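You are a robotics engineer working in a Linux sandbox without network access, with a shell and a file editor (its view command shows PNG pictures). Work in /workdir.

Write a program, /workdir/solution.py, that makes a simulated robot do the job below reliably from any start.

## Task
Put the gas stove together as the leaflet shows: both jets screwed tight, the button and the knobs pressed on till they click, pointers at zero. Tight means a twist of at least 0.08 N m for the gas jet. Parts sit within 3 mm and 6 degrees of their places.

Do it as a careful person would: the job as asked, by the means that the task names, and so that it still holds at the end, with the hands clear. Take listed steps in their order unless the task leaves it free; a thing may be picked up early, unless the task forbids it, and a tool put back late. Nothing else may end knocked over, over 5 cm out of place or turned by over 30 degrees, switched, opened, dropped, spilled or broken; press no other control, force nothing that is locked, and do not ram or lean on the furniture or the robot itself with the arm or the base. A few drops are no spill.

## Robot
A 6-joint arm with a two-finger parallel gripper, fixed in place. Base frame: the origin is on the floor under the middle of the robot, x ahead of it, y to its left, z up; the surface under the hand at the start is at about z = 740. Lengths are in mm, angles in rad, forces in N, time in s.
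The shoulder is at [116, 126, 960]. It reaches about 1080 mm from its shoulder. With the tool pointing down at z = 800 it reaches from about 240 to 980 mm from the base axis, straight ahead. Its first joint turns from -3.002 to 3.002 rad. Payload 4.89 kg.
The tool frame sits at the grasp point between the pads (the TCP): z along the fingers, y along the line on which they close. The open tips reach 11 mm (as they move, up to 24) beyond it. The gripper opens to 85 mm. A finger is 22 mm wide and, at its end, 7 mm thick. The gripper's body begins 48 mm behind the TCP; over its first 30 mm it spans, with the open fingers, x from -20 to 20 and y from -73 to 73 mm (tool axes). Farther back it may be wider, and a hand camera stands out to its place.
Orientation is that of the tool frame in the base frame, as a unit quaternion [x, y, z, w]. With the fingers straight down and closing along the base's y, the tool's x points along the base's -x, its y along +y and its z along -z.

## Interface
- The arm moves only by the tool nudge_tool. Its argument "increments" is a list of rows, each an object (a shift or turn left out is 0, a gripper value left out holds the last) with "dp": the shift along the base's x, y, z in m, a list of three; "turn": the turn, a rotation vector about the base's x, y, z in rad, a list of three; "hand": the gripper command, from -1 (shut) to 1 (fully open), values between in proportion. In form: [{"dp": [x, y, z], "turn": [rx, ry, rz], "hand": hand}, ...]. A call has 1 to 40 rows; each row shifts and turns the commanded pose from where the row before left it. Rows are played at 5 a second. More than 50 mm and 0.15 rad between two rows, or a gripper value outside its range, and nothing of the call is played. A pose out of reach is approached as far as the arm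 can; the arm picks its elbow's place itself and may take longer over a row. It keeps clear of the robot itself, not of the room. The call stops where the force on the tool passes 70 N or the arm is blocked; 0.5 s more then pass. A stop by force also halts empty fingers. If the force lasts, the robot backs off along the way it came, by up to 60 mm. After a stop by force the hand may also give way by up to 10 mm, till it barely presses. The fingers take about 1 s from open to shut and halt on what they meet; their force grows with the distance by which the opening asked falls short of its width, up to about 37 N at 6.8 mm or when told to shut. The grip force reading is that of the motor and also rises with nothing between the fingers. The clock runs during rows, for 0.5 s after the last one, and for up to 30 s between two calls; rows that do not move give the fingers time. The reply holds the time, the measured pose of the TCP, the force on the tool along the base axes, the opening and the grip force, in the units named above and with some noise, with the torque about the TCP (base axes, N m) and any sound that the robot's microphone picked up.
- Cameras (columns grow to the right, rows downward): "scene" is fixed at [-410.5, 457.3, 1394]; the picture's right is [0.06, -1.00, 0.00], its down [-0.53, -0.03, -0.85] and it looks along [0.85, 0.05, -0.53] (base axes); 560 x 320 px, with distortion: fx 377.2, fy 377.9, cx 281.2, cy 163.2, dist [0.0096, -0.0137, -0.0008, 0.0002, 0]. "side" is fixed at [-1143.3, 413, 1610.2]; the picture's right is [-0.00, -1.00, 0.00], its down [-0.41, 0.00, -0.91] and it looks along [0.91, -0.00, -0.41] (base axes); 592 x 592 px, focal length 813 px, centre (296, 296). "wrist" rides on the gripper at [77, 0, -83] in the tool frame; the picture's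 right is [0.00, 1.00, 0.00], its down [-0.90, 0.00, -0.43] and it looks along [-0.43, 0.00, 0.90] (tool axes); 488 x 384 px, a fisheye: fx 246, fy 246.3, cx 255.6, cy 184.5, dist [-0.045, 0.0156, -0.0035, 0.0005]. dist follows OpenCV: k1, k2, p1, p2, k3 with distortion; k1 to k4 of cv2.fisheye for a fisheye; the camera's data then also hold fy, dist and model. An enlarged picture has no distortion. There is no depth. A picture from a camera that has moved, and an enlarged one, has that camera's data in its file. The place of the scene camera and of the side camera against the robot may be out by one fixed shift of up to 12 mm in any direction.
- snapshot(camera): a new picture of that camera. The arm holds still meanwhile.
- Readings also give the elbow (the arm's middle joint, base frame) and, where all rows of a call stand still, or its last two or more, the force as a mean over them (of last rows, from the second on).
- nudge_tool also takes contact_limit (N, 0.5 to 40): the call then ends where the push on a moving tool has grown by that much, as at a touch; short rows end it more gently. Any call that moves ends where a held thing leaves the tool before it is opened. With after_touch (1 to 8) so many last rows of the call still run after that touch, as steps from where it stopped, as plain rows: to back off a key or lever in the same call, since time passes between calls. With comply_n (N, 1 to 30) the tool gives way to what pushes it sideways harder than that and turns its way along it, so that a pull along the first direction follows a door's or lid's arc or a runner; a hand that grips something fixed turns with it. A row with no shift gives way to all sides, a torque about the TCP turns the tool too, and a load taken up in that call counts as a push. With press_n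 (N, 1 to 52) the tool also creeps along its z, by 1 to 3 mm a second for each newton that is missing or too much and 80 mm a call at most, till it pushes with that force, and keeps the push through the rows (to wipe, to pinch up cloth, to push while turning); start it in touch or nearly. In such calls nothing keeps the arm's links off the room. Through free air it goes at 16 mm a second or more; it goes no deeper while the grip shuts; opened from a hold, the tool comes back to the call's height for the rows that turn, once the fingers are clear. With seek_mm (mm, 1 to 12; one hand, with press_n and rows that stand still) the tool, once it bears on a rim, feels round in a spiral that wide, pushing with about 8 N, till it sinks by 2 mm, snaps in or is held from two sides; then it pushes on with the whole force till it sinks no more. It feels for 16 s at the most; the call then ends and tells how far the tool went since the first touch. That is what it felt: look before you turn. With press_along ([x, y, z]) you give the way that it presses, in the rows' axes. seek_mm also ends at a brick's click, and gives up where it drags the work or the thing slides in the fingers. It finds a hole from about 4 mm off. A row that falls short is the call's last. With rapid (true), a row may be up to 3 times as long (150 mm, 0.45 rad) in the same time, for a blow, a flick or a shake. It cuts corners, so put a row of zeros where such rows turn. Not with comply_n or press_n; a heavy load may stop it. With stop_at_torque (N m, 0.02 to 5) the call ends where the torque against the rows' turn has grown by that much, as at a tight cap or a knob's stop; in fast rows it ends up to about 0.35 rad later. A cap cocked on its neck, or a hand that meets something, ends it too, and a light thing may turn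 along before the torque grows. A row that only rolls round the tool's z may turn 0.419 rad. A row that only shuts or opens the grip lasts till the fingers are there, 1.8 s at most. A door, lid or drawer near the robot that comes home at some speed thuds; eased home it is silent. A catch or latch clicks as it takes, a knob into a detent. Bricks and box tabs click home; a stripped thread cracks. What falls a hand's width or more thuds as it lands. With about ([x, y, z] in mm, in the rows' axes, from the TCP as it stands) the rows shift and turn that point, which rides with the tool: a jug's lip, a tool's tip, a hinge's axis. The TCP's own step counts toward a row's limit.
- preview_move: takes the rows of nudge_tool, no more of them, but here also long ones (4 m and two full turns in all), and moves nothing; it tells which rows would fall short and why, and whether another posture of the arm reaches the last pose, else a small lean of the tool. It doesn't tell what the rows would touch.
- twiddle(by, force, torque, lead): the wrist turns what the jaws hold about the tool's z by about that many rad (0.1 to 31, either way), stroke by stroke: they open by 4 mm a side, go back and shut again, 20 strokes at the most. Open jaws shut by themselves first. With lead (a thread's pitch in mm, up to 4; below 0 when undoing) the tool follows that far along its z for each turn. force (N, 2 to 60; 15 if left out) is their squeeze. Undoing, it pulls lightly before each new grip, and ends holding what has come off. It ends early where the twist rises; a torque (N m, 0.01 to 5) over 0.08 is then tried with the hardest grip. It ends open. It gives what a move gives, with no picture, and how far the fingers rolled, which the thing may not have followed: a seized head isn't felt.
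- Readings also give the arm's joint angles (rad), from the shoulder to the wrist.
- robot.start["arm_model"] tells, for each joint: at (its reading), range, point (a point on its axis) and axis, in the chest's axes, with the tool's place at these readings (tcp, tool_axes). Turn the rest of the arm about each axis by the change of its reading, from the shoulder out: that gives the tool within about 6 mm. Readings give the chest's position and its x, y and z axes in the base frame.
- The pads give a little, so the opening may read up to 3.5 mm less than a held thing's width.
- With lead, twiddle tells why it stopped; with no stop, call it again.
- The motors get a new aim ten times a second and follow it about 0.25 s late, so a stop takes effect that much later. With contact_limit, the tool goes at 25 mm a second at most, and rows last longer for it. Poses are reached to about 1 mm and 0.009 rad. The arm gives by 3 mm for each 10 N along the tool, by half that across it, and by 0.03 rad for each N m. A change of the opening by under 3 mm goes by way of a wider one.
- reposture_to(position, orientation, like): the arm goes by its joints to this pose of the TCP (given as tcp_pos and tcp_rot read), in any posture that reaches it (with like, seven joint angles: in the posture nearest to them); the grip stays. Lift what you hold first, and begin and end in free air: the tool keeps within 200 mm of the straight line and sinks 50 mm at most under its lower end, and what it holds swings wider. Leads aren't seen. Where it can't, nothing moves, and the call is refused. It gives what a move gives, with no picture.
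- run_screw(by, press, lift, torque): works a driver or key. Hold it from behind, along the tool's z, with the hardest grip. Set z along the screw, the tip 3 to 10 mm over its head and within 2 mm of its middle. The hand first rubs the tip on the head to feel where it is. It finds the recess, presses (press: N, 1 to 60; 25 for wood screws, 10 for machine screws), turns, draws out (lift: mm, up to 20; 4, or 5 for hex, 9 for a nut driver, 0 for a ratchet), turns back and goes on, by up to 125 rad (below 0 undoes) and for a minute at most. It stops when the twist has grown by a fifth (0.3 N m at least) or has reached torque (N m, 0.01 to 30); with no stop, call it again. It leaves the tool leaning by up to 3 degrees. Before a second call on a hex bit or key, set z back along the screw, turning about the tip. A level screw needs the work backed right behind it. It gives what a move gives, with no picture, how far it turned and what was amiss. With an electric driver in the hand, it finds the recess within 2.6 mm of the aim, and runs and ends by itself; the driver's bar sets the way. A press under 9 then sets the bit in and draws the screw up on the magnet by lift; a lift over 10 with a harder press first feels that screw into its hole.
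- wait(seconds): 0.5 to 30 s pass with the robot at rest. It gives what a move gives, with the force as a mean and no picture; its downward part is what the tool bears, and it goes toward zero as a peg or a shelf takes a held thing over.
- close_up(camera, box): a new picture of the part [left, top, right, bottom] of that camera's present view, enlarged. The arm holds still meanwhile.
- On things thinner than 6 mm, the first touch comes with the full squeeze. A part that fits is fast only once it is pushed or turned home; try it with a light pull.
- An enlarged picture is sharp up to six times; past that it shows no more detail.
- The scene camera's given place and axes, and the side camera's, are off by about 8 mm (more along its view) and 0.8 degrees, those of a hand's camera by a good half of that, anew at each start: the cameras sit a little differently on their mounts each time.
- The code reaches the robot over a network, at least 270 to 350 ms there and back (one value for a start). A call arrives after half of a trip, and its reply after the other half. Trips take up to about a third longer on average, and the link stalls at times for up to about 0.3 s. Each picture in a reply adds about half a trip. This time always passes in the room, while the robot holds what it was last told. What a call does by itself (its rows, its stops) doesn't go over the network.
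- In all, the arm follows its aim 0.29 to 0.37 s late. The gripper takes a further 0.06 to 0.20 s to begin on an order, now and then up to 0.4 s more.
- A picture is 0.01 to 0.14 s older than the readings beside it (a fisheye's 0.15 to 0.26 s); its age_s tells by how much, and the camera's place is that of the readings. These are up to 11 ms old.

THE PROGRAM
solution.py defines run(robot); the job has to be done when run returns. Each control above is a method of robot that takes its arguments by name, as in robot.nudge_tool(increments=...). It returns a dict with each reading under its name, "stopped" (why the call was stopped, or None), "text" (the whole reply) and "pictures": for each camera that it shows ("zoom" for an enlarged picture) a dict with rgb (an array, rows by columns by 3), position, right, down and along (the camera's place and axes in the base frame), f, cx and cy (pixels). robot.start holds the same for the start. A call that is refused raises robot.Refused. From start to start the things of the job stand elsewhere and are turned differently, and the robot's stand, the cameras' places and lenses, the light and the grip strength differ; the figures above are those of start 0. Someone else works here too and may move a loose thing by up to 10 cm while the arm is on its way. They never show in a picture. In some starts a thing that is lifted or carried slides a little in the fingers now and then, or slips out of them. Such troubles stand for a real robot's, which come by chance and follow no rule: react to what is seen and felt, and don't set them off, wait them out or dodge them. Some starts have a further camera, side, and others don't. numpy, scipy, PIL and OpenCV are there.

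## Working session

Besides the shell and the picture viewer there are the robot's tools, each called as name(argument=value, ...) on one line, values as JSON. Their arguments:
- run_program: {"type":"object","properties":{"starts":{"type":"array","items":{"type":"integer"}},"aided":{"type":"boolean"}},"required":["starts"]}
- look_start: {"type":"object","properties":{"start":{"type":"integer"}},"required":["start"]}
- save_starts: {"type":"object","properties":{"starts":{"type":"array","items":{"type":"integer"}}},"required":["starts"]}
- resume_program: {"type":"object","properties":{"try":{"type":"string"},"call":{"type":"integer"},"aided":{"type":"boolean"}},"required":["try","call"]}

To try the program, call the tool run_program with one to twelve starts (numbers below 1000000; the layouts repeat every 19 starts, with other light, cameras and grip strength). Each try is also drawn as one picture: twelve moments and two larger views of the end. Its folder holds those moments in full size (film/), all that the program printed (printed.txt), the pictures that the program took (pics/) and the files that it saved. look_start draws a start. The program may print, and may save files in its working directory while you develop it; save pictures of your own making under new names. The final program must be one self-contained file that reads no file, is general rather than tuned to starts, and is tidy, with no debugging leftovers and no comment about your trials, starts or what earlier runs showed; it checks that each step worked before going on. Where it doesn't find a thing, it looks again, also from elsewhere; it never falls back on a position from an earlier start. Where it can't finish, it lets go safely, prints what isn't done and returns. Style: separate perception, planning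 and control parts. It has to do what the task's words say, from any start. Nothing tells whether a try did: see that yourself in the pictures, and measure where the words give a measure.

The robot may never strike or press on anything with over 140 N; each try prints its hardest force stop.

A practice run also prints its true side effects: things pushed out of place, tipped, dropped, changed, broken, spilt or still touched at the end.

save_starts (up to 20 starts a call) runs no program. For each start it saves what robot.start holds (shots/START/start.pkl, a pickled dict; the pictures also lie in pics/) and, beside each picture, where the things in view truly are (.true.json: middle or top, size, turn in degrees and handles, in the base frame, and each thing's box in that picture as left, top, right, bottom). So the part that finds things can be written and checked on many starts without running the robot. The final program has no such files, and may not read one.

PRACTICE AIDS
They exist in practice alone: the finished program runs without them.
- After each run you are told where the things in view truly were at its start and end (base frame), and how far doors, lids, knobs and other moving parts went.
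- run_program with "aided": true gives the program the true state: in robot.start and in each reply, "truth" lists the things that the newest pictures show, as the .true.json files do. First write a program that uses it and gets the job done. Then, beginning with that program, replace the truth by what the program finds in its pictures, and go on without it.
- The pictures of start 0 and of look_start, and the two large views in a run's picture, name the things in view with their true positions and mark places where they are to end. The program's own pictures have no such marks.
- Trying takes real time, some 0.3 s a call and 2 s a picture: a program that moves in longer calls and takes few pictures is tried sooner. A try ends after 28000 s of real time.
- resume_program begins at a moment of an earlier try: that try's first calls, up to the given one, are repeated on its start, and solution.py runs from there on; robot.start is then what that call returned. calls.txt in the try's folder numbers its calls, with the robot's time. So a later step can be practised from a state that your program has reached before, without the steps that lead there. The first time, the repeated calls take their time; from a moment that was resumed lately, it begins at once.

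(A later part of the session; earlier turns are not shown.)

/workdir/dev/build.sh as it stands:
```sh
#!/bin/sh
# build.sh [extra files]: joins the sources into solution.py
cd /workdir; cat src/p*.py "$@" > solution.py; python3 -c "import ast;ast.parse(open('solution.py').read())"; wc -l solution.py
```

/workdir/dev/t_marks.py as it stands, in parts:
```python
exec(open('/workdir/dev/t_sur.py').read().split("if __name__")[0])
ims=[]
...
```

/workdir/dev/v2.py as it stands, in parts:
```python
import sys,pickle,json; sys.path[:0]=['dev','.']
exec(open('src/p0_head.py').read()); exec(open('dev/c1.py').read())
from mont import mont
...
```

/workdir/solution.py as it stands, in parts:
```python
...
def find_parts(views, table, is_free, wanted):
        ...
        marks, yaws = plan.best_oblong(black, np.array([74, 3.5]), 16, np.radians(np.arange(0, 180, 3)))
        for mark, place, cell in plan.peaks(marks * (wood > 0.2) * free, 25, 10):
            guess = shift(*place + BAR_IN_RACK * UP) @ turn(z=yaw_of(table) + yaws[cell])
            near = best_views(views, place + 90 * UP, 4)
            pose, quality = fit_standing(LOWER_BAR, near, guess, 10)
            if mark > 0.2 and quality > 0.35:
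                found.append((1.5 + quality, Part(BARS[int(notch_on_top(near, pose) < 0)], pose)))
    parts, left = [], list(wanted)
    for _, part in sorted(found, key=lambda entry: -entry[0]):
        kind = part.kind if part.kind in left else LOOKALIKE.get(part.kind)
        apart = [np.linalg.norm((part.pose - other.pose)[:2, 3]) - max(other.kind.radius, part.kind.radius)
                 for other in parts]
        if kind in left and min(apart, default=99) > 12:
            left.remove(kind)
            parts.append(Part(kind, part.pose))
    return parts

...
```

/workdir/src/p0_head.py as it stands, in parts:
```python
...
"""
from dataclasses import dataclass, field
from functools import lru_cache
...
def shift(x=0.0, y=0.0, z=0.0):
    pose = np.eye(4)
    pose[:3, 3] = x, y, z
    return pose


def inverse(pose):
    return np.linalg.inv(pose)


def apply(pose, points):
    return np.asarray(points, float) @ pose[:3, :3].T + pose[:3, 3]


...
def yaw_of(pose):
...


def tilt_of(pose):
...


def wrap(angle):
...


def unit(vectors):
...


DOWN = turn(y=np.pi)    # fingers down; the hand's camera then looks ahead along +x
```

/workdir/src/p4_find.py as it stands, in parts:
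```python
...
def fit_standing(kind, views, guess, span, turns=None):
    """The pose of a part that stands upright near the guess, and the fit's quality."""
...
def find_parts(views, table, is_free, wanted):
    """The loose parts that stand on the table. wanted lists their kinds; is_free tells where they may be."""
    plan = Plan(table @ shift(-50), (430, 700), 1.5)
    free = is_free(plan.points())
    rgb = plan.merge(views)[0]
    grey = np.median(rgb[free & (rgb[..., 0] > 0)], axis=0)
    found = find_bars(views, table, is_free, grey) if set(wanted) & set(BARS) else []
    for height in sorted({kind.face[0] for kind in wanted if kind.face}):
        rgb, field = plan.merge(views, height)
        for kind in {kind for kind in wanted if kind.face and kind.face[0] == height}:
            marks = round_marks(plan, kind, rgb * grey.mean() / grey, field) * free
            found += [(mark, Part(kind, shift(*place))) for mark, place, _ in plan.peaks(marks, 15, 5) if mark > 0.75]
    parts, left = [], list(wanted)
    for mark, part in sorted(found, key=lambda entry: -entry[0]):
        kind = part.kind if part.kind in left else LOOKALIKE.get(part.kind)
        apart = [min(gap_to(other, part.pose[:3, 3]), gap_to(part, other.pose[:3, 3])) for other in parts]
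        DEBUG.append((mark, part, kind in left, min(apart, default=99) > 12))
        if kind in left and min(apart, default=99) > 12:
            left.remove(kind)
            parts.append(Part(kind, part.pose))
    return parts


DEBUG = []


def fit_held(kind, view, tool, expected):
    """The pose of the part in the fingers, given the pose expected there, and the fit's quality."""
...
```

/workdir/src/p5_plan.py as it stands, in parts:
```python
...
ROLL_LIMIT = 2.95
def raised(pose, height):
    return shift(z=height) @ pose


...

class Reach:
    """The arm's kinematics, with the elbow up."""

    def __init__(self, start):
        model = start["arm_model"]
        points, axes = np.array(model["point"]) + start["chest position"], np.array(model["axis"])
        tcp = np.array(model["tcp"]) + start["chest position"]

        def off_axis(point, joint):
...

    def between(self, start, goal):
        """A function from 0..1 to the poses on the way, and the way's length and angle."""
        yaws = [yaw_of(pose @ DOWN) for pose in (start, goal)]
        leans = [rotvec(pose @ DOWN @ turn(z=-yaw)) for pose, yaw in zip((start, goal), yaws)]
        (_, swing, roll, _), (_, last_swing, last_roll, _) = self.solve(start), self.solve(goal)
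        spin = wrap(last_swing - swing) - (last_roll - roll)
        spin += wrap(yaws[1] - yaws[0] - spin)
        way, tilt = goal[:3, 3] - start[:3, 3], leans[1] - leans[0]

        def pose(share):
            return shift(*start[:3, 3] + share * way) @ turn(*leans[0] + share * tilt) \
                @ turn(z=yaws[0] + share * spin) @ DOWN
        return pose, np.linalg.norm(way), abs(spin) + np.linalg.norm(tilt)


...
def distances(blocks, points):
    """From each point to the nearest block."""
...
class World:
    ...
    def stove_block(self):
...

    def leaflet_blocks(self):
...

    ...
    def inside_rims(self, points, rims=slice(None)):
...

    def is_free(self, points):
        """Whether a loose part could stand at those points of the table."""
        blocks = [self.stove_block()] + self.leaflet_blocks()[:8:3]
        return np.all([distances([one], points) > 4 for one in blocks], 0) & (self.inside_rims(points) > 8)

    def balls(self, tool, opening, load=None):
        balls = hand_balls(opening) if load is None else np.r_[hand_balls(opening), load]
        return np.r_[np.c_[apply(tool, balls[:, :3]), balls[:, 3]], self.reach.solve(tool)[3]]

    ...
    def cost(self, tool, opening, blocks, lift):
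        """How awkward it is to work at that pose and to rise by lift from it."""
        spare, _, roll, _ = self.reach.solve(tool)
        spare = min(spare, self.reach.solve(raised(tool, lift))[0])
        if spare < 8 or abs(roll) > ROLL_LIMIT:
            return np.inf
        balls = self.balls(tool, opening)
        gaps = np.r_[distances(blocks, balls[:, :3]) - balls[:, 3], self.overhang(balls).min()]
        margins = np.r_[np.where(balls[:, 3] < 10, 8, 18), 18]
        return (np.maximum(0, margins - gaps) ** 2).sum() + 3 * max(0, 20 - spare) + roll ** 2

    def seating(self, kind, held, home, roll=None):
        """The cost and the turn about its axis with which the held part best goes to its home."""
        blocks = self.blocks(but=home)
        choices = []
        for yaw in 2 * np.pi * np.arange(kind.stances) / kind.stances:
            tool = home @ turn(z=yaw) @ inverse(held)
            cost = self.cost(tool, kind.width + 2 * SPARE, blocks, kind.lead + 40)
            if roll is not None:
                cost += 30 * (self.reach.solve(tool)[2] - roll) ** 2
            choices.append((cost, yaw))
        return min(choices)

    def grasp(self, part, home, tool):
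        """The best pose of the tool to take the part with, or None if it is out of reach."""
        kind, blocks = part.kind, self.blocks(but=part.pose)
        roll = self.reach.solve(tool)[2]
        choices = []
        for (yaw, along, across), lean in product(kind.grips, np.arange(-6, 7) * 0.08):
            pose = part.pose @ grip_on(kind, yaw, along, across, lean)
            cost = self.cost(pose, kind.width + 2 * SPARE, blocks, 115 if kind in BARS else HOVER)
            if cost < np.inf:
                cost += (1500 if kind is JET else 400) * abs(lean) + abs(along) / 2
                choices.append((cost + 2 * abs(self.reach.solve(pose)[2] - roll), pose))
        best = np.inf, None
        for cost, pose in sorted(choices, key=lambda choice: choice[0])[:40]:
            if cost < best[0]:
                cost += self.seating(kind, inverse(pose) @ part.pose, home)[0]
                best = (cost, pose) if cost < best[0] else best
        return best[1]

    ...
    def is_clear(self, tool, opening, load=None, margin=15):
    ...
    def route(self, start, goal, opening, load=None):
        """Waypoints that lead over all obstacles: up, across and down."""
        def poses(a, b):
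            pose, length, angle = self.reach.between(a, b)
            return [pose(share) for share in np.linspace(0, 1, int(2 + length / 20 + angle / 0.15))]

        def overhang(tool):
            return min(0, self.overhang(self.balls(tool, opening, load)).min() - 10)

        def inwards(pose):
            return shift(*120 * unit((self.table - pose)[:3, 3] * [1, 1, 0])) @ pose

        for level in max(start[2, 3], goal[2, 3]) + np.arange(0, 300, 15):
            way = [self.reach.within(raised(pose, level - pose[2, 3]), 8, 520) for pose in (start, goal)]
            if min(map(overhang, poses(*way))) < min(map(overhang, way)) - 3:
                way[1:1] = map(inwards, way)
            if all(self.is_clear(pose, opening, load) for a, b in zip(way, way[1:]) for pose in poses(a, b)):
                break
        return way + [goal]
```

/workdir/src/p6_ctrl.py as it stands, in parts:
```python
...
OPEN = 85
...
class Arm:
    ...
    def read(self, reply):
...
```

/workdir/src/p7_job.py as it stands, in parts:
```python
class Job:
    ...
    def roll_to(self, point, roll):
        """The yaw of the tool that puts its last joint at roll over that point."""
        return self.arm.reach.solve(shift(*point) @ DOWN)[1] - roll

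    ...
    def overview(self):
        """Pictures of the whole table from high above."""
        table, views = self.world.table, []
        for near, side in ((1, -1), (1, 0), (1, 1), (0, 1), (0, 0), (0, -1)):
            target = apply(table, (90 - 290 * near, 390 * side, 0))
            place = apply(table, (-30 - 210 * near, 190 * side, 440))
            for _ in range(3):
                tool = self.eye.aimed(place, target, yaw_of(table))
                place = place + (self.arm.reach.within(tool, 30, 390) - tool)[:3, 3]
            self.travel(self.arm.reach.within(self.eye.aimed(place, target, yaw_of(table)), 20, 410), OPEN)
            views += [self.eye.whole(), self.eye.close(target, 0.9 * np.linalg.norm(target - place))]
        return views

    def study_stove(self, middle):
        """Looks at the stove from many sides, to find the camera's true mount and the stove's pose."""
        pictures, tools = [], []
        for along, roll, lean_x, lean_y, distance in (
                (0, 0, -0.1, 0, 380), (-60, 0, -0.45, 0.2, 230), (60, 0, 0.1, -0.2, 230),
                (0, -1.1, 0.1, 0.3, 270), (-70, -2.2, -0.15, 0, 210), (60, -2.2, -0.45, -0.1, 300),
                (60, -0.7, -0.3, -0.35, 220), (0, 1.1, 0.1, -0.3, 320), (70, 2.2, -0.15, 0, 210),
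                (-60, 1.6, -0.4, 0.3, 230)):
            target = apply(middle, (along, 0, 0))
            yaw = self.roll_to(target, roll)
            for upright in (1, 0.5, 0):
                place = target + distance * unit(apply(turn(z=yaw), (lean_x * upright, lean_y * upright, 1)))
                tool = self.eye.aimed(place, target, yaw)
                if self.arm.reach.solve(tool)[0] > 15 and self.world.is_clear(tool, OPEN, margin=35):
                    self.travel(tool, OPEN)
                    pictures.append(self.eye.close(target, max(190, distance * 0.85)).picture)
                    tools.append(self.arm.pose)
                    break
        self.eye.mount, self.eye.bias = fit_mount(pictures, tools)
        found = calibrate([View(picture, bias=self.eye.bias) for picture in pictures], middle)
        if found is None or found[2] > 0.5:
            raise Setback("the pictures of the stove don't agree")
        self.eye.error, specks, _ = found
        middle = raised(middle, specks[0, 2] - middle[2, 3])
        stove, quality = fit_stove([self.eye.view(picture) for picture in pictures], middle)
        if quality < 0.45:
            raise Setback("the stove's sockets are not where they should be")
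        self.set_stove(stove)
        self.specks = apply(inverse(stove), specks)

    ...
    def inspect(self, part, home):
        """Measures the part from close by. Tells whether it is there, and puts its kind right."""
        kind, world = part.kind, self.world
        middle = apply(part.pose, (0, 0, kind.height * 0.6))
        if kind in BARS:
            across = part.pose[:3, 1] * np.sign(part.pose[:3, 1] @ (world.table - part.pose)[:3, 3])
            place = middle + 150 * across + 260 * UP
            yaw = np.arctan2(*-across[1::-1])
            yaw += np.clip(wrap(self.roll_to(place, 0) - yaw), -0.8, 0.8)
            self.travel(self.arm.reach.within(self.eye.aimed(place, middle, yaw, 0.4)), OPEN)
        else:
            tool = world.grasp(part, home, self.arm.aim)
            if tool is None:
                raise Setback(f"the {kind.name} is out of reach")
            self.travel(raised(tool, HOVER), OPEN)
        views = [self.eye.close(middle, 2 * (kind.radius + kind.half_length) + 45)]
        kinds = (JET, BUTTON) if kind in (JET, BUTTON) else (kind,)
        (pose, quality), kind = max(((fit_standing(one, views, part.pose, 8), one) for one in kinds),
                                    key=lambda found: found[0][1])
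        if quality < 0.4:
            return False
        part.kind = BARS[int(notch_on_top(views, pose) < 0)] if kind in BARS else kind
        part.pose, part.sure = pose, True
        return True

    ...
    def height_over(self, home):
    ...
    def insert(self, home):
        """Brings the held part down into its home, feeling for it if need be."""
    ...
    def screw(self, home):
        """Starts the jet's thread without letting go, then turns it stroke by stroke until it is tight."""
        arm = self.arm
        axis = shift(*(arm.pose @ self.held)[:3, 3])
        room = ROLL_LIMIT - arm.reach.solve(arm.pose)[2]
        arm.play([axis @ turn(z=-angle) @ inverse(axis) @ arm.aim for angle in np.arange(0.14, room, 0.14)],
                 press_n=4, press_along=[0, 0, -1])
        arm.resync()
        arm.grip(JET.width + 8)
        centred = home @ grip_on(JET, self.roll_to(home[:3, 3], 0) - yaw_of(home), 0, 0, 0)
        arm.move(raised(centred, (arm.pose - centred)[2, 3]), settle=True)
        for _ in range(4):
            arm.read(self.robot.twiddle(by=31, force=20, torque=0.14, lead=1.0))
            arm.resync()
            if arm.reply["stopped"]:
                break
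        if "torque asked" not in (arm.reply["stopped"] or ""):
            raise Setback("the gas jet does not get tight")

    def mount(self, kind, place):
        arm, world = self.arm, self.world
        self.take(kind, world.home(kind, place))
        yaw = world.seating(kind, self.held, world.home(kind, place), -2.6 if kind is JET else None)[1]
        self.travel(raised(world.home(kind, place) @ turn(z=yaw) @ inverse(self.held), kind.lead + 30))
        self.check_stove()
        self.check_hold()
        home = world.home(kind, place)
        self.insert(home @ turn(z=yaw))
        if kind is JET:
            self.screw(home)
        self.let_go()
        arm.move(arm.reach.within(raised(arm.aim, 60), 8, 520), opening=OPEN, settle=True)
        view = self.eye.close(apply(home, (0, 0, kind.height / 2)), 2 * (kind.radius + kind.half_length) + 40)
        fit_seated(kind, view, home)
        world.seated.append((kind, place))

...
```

```bash
cd /workdir && cat > dev/ed.py <<'EOF'
def sub(f,a,b):
    f='/workdir/src/'+f if not f.startswith(('/','dev')) else f
    s=open(f).read(); assert s.count(a)>=1,(f,a); open(f,'w').write(s.replace(a,b))
def between(f,a,b,new):
    f='/workdir/src/'+f
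    s=open(f).read(); i=s.index(a); j=s.index(b,i) if b else len(s); open(f,'w').write(s[:i]+new+s[j:])
EOF
python3 - <<'EOF'
exec(open('/workdir/dev/ed.py').read())
sub('p0_head.py','from dataclasses import','from collections import namedtuple\nfrom dataclasses import')
between('p5_plan.py','class Reach:','    def between(','''# spare: reach left over; room: how much farther the upper arm may lean back before it nears the robot's body;
# swing and roll: the first and the last joint; balls cover the wrist.
Posture = namedtuple("Posture", "spare room swing roll balls")


class Reach:
    """The arm's kinematics, with the elbow up."""

    def __init__(self, start):
        model = start["arm_model"]
        points, axes = np.array(model["point"]) + start["chest position"], np.array(model["axis"])
        tcp = np.array(model["tcp"]) + start["chest position"]

        def off_axis(point, joint):
            return np.linalg.norm(np.cross(point - points[joint], axes[joint]))

        self.base = points[0]
        self.upper, self.lower = off_axis(points[3], 1), off_axis(points[4], 3)
        self.hand = off_axis(tcp, 5)
        wrist = tcp - self.hand * axes[6]
        self.aside, self.link = (wrist - self.base) @ axes[1], off_axis(wrist, 4)

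    def solve(self, tool):
        along, ahead = tool[:3, 2], -tool[:3, 0]
        wrist = tool[:3, 3] - self.hand * along
        x, y, _ = wrist - self.base
        swing = np.arctan2(y, x) - np.arcsin(min(1, self.aside / np.hypot(x, y)))
        left = np.array([-np.sin(swing), np.cos(swing), 0])
        link = unit(np.cross(along, left))
        joint = wrist - self.link * link
        span = np.linalg.norm(joint - self.aside * left - self.base)
        bend = np.arccos(min(1, (self.upper ** 2 + span ** 2 - self.lower ** 2) / (2 * self.upper * span)))
        lean_back = np.arcsin((joint - self.base)[2] / span) + bend - np.pi / 2
        return Posture(spare=self.upper + self.lower - span,
                       room=np.interp(swing, [0.15, 0.45], [0.5, 0.22]) - lean_back,
                       swing=swing, roll=np.arctan2(np.cross(link, ahead) @ along, link @ ahead),
                       balls=np.c_[joint - np.outer([-15, 65, 145], left), [42, 42, 42]])

    def within(self, tool, spare=20):
        """The pose, moved towards or away from the base until the arm can hold it."""
        out = unit((tool[:3, 3] - self.base) * [1, 1, 0])
        for _ in range(60):
            posture = self.solve(tool)
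            if posture.spare >= spare and posture.room >= 0:
                break
            tool = shift(*out * (5 if posture.room < 0 else -5)) @ tool
        return tool

''')
sub('p5_plan.py','''        (_, swing, roll, _), (_, last_swing, last_roll, _) = self.solve(start), self.solve(goal)
        spin = wrap(last_swing - swing) - (last_roll - roll)''','''        first, last = self.solve(start), self.solve(goal)
        spin = wrap(last.swing - first.swing) - (last.roll - first.roll)''')
sub('p5_plan.py','self.reach.solve(tool)[3]','self.reach.solve(tool).balls')
sub('p5_plan.py','''        spare, _, roll, _ = self.reach.solve(tool)
        spare = min(spare, self.reach.solve(raised(tool, lift))[0])
        if spare < 8 or abs(roll) > ROLL_LIMIT:''','''        low, high = self.reach.solve(tool), self.reach.solve(raised(tool, lift))
        spare, roll = min(low.spare, high.spare), low.roll
        if spare < 8 or high.room < 0 or abs(roll) > ROLL_LIMIT:''')
sub('p5_plan.py','self.reach.solve(tool)[2]','self.reach.solve(tool).roll')
sub('p5_plan.py','self.reach.solve(pose)[2]','self.reach.solve(pose).roll')
sub('p5_plan.py','''            way = [self.reach.within(raised(pose, level - pose[2, 3]), 8, 520) for pose in (start, goal)]
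            if min(map(overhang, poses(*way))) < min(map(overhang, way)) - 3:
                way[1:1] = map(inwards, way)
''','''            way = [self.reach.within(raised(pose, level - pose[2, 3]), 8) for pose in (start, goal)]
            tightest = min(poses(*way), key=lambda pose: self.reach.solve(pose).room)
            if min(map(overhang, poses(*way))) < min(map(overhang, way)) - 3:
                way[1:1] = map(inwards, way)
            elif self.reach.solve(tightest).room < -0.02:
                way.insert(1, self.reach.within(tightest, 8))
''')
sub('p5_plan.py','''        blocks = [self.stove_block()] + self.leaflet_blocks()[:8:3]
        return np.all([distances([one], points) > 4 for one in blocks], 0) & (self.inside_rims(points) > 8)''','''        free = (distances([self.stove_block()], points) > 4) & (self.inside_rims(points) > -20)
        if self.leaflet is not None:
            across, behind, _ = np.moveaxis(apply(inverse(self.leaflet[0]), points), -1, 0)
            free &= (behind < -4) | (abs(across) > self.leaflet[1] + 0.25 * behind)
        return free''')
sub('p7_job.py','self.arm.reach.solve(shift(*point) @ DOWN)[1]','self.arm.reach.solve(shift(*point) @ DOWN).swing')
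sub('p7_job.py','self.arm.reach.within(tool, 30, 390)','self.arm.reach.within(tool, 30)')
sub('p7_job.py','yaw_of(table)), 20, 410), OPEN)','yaw_of(table))), OPEN)')
sub('p7_job.py','''                if self.arm.reach.solve(tool)[0] > 15 and self.world.is_clear(tool, OPEN, margin=35):''','''                posture = self.arm.reach.solve(tool)
                if posture.spare > 15 and posture.room > 0 and self.world.is_clear(tool, OPEN, margin=35):''')
sub('p7_job.py','arm.reach.solve(arm.pose)[2]','arm.reach.solve(arm.pose).roll')
sub('p7_job.py','raised(arm.aim, 60), 8, 520)','raised(arm.aim, 60), 8)')
sub('p7_job.py','fit_standing(one, views, part.pose, 8)','fit_standing(one, views, part.pose, 10)')
sub('p4_find.py','''        DEBUG.append((mark, part, kind in left, min(apart, default=99) > 12))
''','')
sub('p4_find.py','''DEBUG = []


''','')
sub('p4_find.py','for mark, part in sorted(found','for _, part in sorted(found')
sub('dev/t_sur.py','''    print('    low\'''','''    #print('    low\'''')
EOF
grep -n "solve(.*)\[" src/*.py
cat > dev/tail.py <<'EOF'


# ---- practice only: logs every call
import pickle as _pk, time as _tm, traceback as _tb, builtins as _bi
_N=[0,0.0]
class _Log:
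    def __init__(s, robot):
        s._r=robot; s._f=open('log.pkl','wb'); s.start=robot.start; s.Refused=robot.Refused; s._put('start',{},robot.start)
    def _put(s,name,k,r):
        q=dict(r); q['pictures']={c:{a:b for a,b in p.items() if a!='rgb'} for c,p in r.get('pictures',{}).items()}
        _pk.dump((name,k,q),s._f); s._f.flush(); _N[1]=r.get('time',_N[1])
    def __getattr__(s,name):
        def f(**k):
            r=getattr(s._r,name)(**k); _N[0]+=1; s._put(name,k,r)
            if r.get('stopped') or 'heard' in r or name=='twiddle' or 'press_n' in k:
                print('     ',name,{a:b for a,b in k.items() if a not in('increments','press_along')},'z',r['tcp_pos'][2],'F',r['wrist_force'],'w',r['width'],'|',(r.get('stopped') or '')[:70],'|',r.get('heard',''))
            return r
        return f
_out=[None]
def print(*a):
    _bi.print(f'[{_N[0]} {_N[1]:.0f}s]',*a,file=_out[0],flush=True)
def _s(v):
    if isinstance(v,Kind): return v.name
    if isinstance(v,Part): return f'{v.kind.name}@{_s(v.pose)}'
    if isinstance(v,np.ndarray) and v.shape==(4,4):
        u=v if v[2,2]>0 else v@DOWN
        return '(%.1f %.1f %.1f y%.1f t%.1f)'%(*v[:3,3],np.degrees(yaw_of(u)),np.degrees(tilt_of(u)))
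    if isinstance(v,(float,np.floating)): return '%.2f'%v
    if isinstance(v,(tuple,list)) and len(v)<20: return '['+' '.join(filter(None,map(_s,v)))+']'
    if isinstance(v,(bool,int,str,np.bool_,type(None))): return str(v)
    return ''
def _trace(owner,name,args=True,extra=None,before=False):
    g=globals(); f=getattr(owner,name,None) if owner else g.get(name)
    if f is None: return
    def w(*a,**k):
        if before: print('==',name,' '.join(filter(None,map(_s,a))))
        r=f(*a,**k)
        if not before: print(' ',name,' '.join(filter(None,map(_s,a))) if args else '','->',_s(r),extra(*a) if extra else '')
        return r
    setattr(owner,name,w) if owner else g.__setitem__(name,w)
_trace(Job,'mount',before=True); _trace(Job,'overview',before=True)
_trace(Job,'take_stock',False,lambda j,*a:_s(j.world.loose)); _trace(Job,'study_stove',False,lambda j,*a:_s(j.world.stove)+' err '+_s(j.eye.error))
_trace(Job,'take',False,lambda j,*a:'w %.1f tool %s'%(j.arm.width,_s(j.arm.pose)))
_trace(Job,'insert',False,lambda j,h,*a:'over %.1f'%j.height_over(h))
for _n in ('fit_held','fit_seated','follow_stove','notch_on_top','fit_standing'): _trace(None,_n)
_run=run
def run(robot):
    _out[0]=open('out.txt','w')
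    try: _run(_Log(robot))
    except Exception: print(_tb.format_exc()); _bi.print('CRASH')
EOF
dev/build.sh dev/tail.py; python3 dev/t_sur.py 012_start17
```

```text
1499 solution.py
012_start17 leaf (array([175.,  57.]), 210, np.float64(0.57)) rims [470, 406, 622] t [1.8 1.4 5.7] n 17
     [small burner cap [999.  80.] ~small burner cap 3.2] [button [ 760. -148.] ~mixer tube 295.9] [knob [716.  81.] ~gas jet 94.5]
    rim gap [2, 57, 97]
```

run_program(starts=[0,1,16,17])

```text
start 0: the program ran to its end; ended at 1060 s after 371 calls; force stops 0; side effects: none; picture: runs/013_start0/film.png
truly, at the start (base frame, mm): gas stove body middle [527.0, 476.0, 775.0], turned -47.0 degrees; drip dish middle [389.0, 709.0, 749.0], turned -42.0 degrees; mixer tube middle [286.0, 556.0, 760.0], turned 157.0 degrees; large flame crown middle [146.0, 642.0, 752.0], turned 115.0 degrees; large burner cap middle [362.0, 356.0, 747.0], turned -82.0 degrees; lower pan bar middle [286.0, 800.0, 793.0], turned 50.0 degrees; upper pan bar middle [255.0, 825.0, 793.0], turned 50.0 degrees; drip dish middle [788.0, 374.0, 749.0], turned -46.0 degrees; mixer tube middle [459.0, 230.0, 760.0], turned 89.0 degrees; small flame crown middle [844.0, 115.0, 752.0], turned -178.0 degrees; small burner cap middle [633.0, 134.0, 747.0], turned -33.0 degrees; lower pan bar middle [837.0, 279.0, 793.0], turned 42.0 degrees; upper pan bar middle [864.0, 249.0, 793.0], turned 42.0 degrees; gas jet middle [288.0, 455.0, 748.0], turned 13.0 degrees; stove knob middle [307.0, 634.0, 753.0], turned -53.0 degrees; gas jet middle [378.0, 252.0, 748.0], turned 139.0 degrees
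truly, at the end (base frame, mm): gas stove body middle [527.0, 476.0, 775.0], turned -47.0 degrees; drip dish middle [475.0, 550.0, 795.0], turned 1.0 degrees; mixer tube middle [475.0, 550.0, 811.0], turned -174.0 degrees; large flame crown middle [474.0, 550.0, 835.0], turned 83.0 degrees; large burner cap middle [474.0, 551.0, 848.0], turned -68.0 degrees; lower pan bar middle [475.0, 550.0, 834.0], turned -2.0 degrees; upper pan bar middle [475.0, 550.0, 834.0], turned 88.0 degrees; drip dish middle [598.0, 420.0, 795.0], turned -32.0 degrees; mixer tube middle [598.0, 419.0, 811.0], turned 101.0 degrees; small flame crown middle [598.0, 419.0, 835.0], turned -150.0 degrees; small burner cap middle [599.0, 420.0, 848.0], turned 10.0 degrees; lower pan bar middle [598.0, 422.0, 834.0], turned -2.0 degrees; upper pan bar middle [597.0, 425.0, 842.0], turned 88.0 degrees; gas jet middle [475.0, 551.0, 811.0], turned 168.0 degrees; stove knob middle [406.0, 486.0, 803.0], turned -46.0 degrees; gas jet middle [598.0, 420.0, 811.0], turned -29.0 degrees

start 1: the program ran to its end; ended at 1036 s after 380 calls; force stops 0; side effects: none; picture: runs/013_start1/film.png
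truly, at the start (base frame, mm): gas stove body middle [587.0, -83.0, 775.0], turned -88.0 degrees; drip dish middle [702.0, 188.0, 749.0], turned -91.0 degrees; mixer tube middle [342.0, 151.0, 760.0], turned 127.0 degrees; large flame crown middle [405.0, -63.0, 752.0], turned 141.0 degrees; large burner cap middle [493.0, 284.0, 747.0], turned 96.0 degrees; lower pan bar middle [754.0, 295.0, 793.0], turned 13.0 degrees; upper pan bar middle [745.0, 334.0, 793.0], turned 13.0 degrees; drip dish middle [688.0, -360.0, 749.0], turned -96.0 degrees; mixer tube middle [575.0, -588.0, 760.0], turned -102.0 degrees; small flame crown middle [528.0, -456.0, 752.0], turned -75.0 degrees; small burner cap middle [346.0, -286.0, 747.0], turned 84.0 degrees; lower pan bar middle [680.0, -452.0, 793.0], turned 2.0 degrees; upper pan bar middle [682.0, -492.0, 793.0], turned 2.0 degrees; gas jet middle [338.0, 12.0, 748.0], turned -87.0 degrees; stove knob middle [492.0, 193.0, 753.0], turned -102.0 degrees; gas jet middle [407.0, -293.0, 748.0], turned 176.0 degrees
truly, at the end (base frame, mm): gas stove body middle [587.0, -83.0, 775.0], turned -89.0 degrees; drip dish middle [599.0, 7.0, 795.0], turned -45.0 degrees; mixer tube middle [598.0, 8.0, 811.0], turned 114.0 degrees; large flame crown middle [599.0, 8.0, 835.0], turned 128.0 degrees; large burner cap middle [598.0, 7.0, 848.0], turned 67.0 degrees; lower pan bar middle [598.0, 7.0, 834.0], turned -43.0 degrees; upper pan bar middle [598.0, 7.0, 834.0], turned 46.0 degrees; drip dish middle [603.0, -172.0, 795.0], turned -94.0 degrees; mixer tube middle [603.0, -173.0, 811.0], turned -65.0 degrees; small flame crown middle [603.0, -172.0, 835.0], turned -44.0 degrees; small burner cap middle [340.0, -276.0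, 747.0], turned 91.0 degrees; lower pan bar middle [603.0, -173.0, 834.0], turned -43.0 degrees; upper pan bar middle [602.0, -173.0, 834.0], turned 46.0 degrees; gas jet middle [598.0, 8.0, 811.0], turned 59.0 degrees; stove knob middle [503.0, 5.0, 803.0], turned -88.0 degrees; gas jet middle [603.0, -172.0, 811.0], turned -52.0 degrees

start 16: the program ran to its end; ended at 1368 s after 528 calls; force stops 0; side effects: none; picture: runs/013_start16/film.png
truly, at the start (base frame, mm): gas stove body middle [416.0, 347.0, 775.0], turned -135.0 degrees; drip dish middle [382.0, 609.0, 749.0], turned 40.0 degrees; mixer tube middle [-53.0, 575.0, 760.0], turned -37.0 degrees; large flame crown middle [158.0, 581.0, 752.0], turned -68.0 degrees; large burner cap middle [416.0, 747.0, 747.0], turned -6.0 degrees; lower pan bar middle [196.0, 781.0, 793.0], turned 37.0 degrees; upper pan bar middle [172.0, 813.0, 793.0], turned 37.0 degrees; drip dish middle [494.0, 130.0, 749.0], turned 47.0 degrees; mixer tube middle [602.0, 480.0, 760.0], turned 21.0 degrees; small flame crown middle [686.0, 16.0, 752.0], turned -180.0 degrees; small burner cap middle [551.0, 19.0, 747.0], turned 160.0 degrees; lower pan bar middle [818.0, 317.0, 793.0], turned 62.0 degrees; upper pan bar middle [853.0, 298.0, 793.0], turned 62.0 degrees; gas jet middle [234.0, 398.0, 748.0], turned 170.0 degrees; stove knob middle [263.0, 652.0, 753.0], turned -108.0 degrees; gas jet middle [628.0, 310.0, 748.0], turned 28.0 degrees
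truly, at the end (base frame, mm): gas stove body middle [416.0, 346.0, 775.0], turned -135.0 degrees; drip dish middle [489.0, 401.0, 795.0], turned 70.0 degrees; mixer tube middle [362.0, 274.0, 811.0], turned -114.0 degrees; large flame crown middle [489.0, 402.0, 835.0], turned -113.0 degrees; large burner cap middle [488.0, 401.0, 848.0], turned 9.0 degrees; lower pan bar middle [489.0, 400.0, 834.0], turned 90.0 degrees; upper pan bar middle [494.0, 400.0, 842.0], turned 0.0 degrees; drip dish middle [362.0, 274.0, 795.0], turned 77.0 degrees; mixer tube middle [489.0, 401.0, 811.0], turned 21.0 degrees; small flame crown middle [362.0, 274.0, 835.0], turned -135.0 degrees; small burner cap middle [362.0, 274.0, 848.0], turned -155.0 degrees; lower pan bar middle [358.0, 273.0, 833.0], turned 90.0 degrees; upper pan bar middle [853.0, 298.0, 793.0], turned 62.0 degrees; gas jet middle [362.0, 273.0, 811.0], turned -164.0 degrees; stove knob middle [422.0, 468.0, 803.0], turned -135.0 degrees; stove knob middle [295.0, 340.0, 803.0], turned -134.0 degrees

start 17: the program ran to its end; ended at 1123 s after 423 calls; force stops 0; side effects: none; picture: runs/013_start17/film.png
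truly, at the start (base frame, mm): gas stove body middle [557.0, 379.0, 775.0], turned -42.0 degrees; drip dish middle [416.0, 614.0, 749.0], turned -54.0 degrees; mixer tube middle [267.0, 748.0, 760.0], turned 20.0 degrees; large flame crown middle [354.0, 518.0, 752.0], turned -38.0 degrees; large burner cap middle [308.0, 336.0, 747.0], turned 151.0 degrees; lower pan bar middle [328.0, 675.0, 793.0], turned 45.0 degrees; upper pan bar middle [300.0, 704.0, 793.0], turned 45.0 degrees; drip dish middle [792.0, 225.0, 749.0], turned 51.0 degrees; mixer tube middle [524.0, 30.0, 760.0], turned 9.0 degrees; small flame crown middle [475.0, 189.0, 752.0], turned -106.0 degrees; small burner cap middle [1002.0, 79.0, 747.0], turned 145.0 degrees; lower pan bar middle [870.0, 166.0, 793.0], turned 45.0 degrees; upper pan bar middle [899.0, 138.0, 793.0], turned 45.0 degrees; gas jet middle [255.0, 453.0, 748.0], turned -106.0 degrees; stove knob middle [195.0, 473.0, 753.0], turned -5.0 degrees; gas jet middle [708.0, 175.0, 748.0], turned 25.0 degrees
truly, at the end (base frame, mm): gas stove body middle [557.0, 379.0, 775.0], turned -42.0 degrees; drip dish middle [500.0, 450.0, 795.0], turned -7.0 degrees; mixer tube middle [500.0, 450.0, 811.0], turned -82.0 degrees; large flame crown middle [501.0, 450.0, 835.0], turned -110.0 degrees; large burner cap middle [501.0, 451.0, 848.0], turned 154.0 degrees; lower pan bar middle [500.0, 450.0, 833.0], turned 2.0 degrees; upper pan bar middle [500.0, 445.0, 842.0], turned 93.0 degrees; drip dish middle [633.0, 328.0, 795.0], turned 67.0 degrees; mixer tube middle [633.0, 328.0, 811.0], turned 41.0 degrees; small flame crown middle [632.0, 327.0, 835.0], turned -88.0 degrees; small burner cap middle [633.0, 327.0, 848.0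], turned 162.0 degrees; lower pan bar middle [632.0, 328.0, 834.0], turned 2.0 degrees; upper pan bar middle [633.0, 328.0, 834.0], turned 93.0 degrees; gas jet middle [500.0, 450.0, 811.0], turned 101.0 degrees; stove knob middle [436.0, 380.0, 803.0], turned -43.0 degrees; stove knob middle [569.0, 258.0, 804.0], turned -43.0 degrees
```

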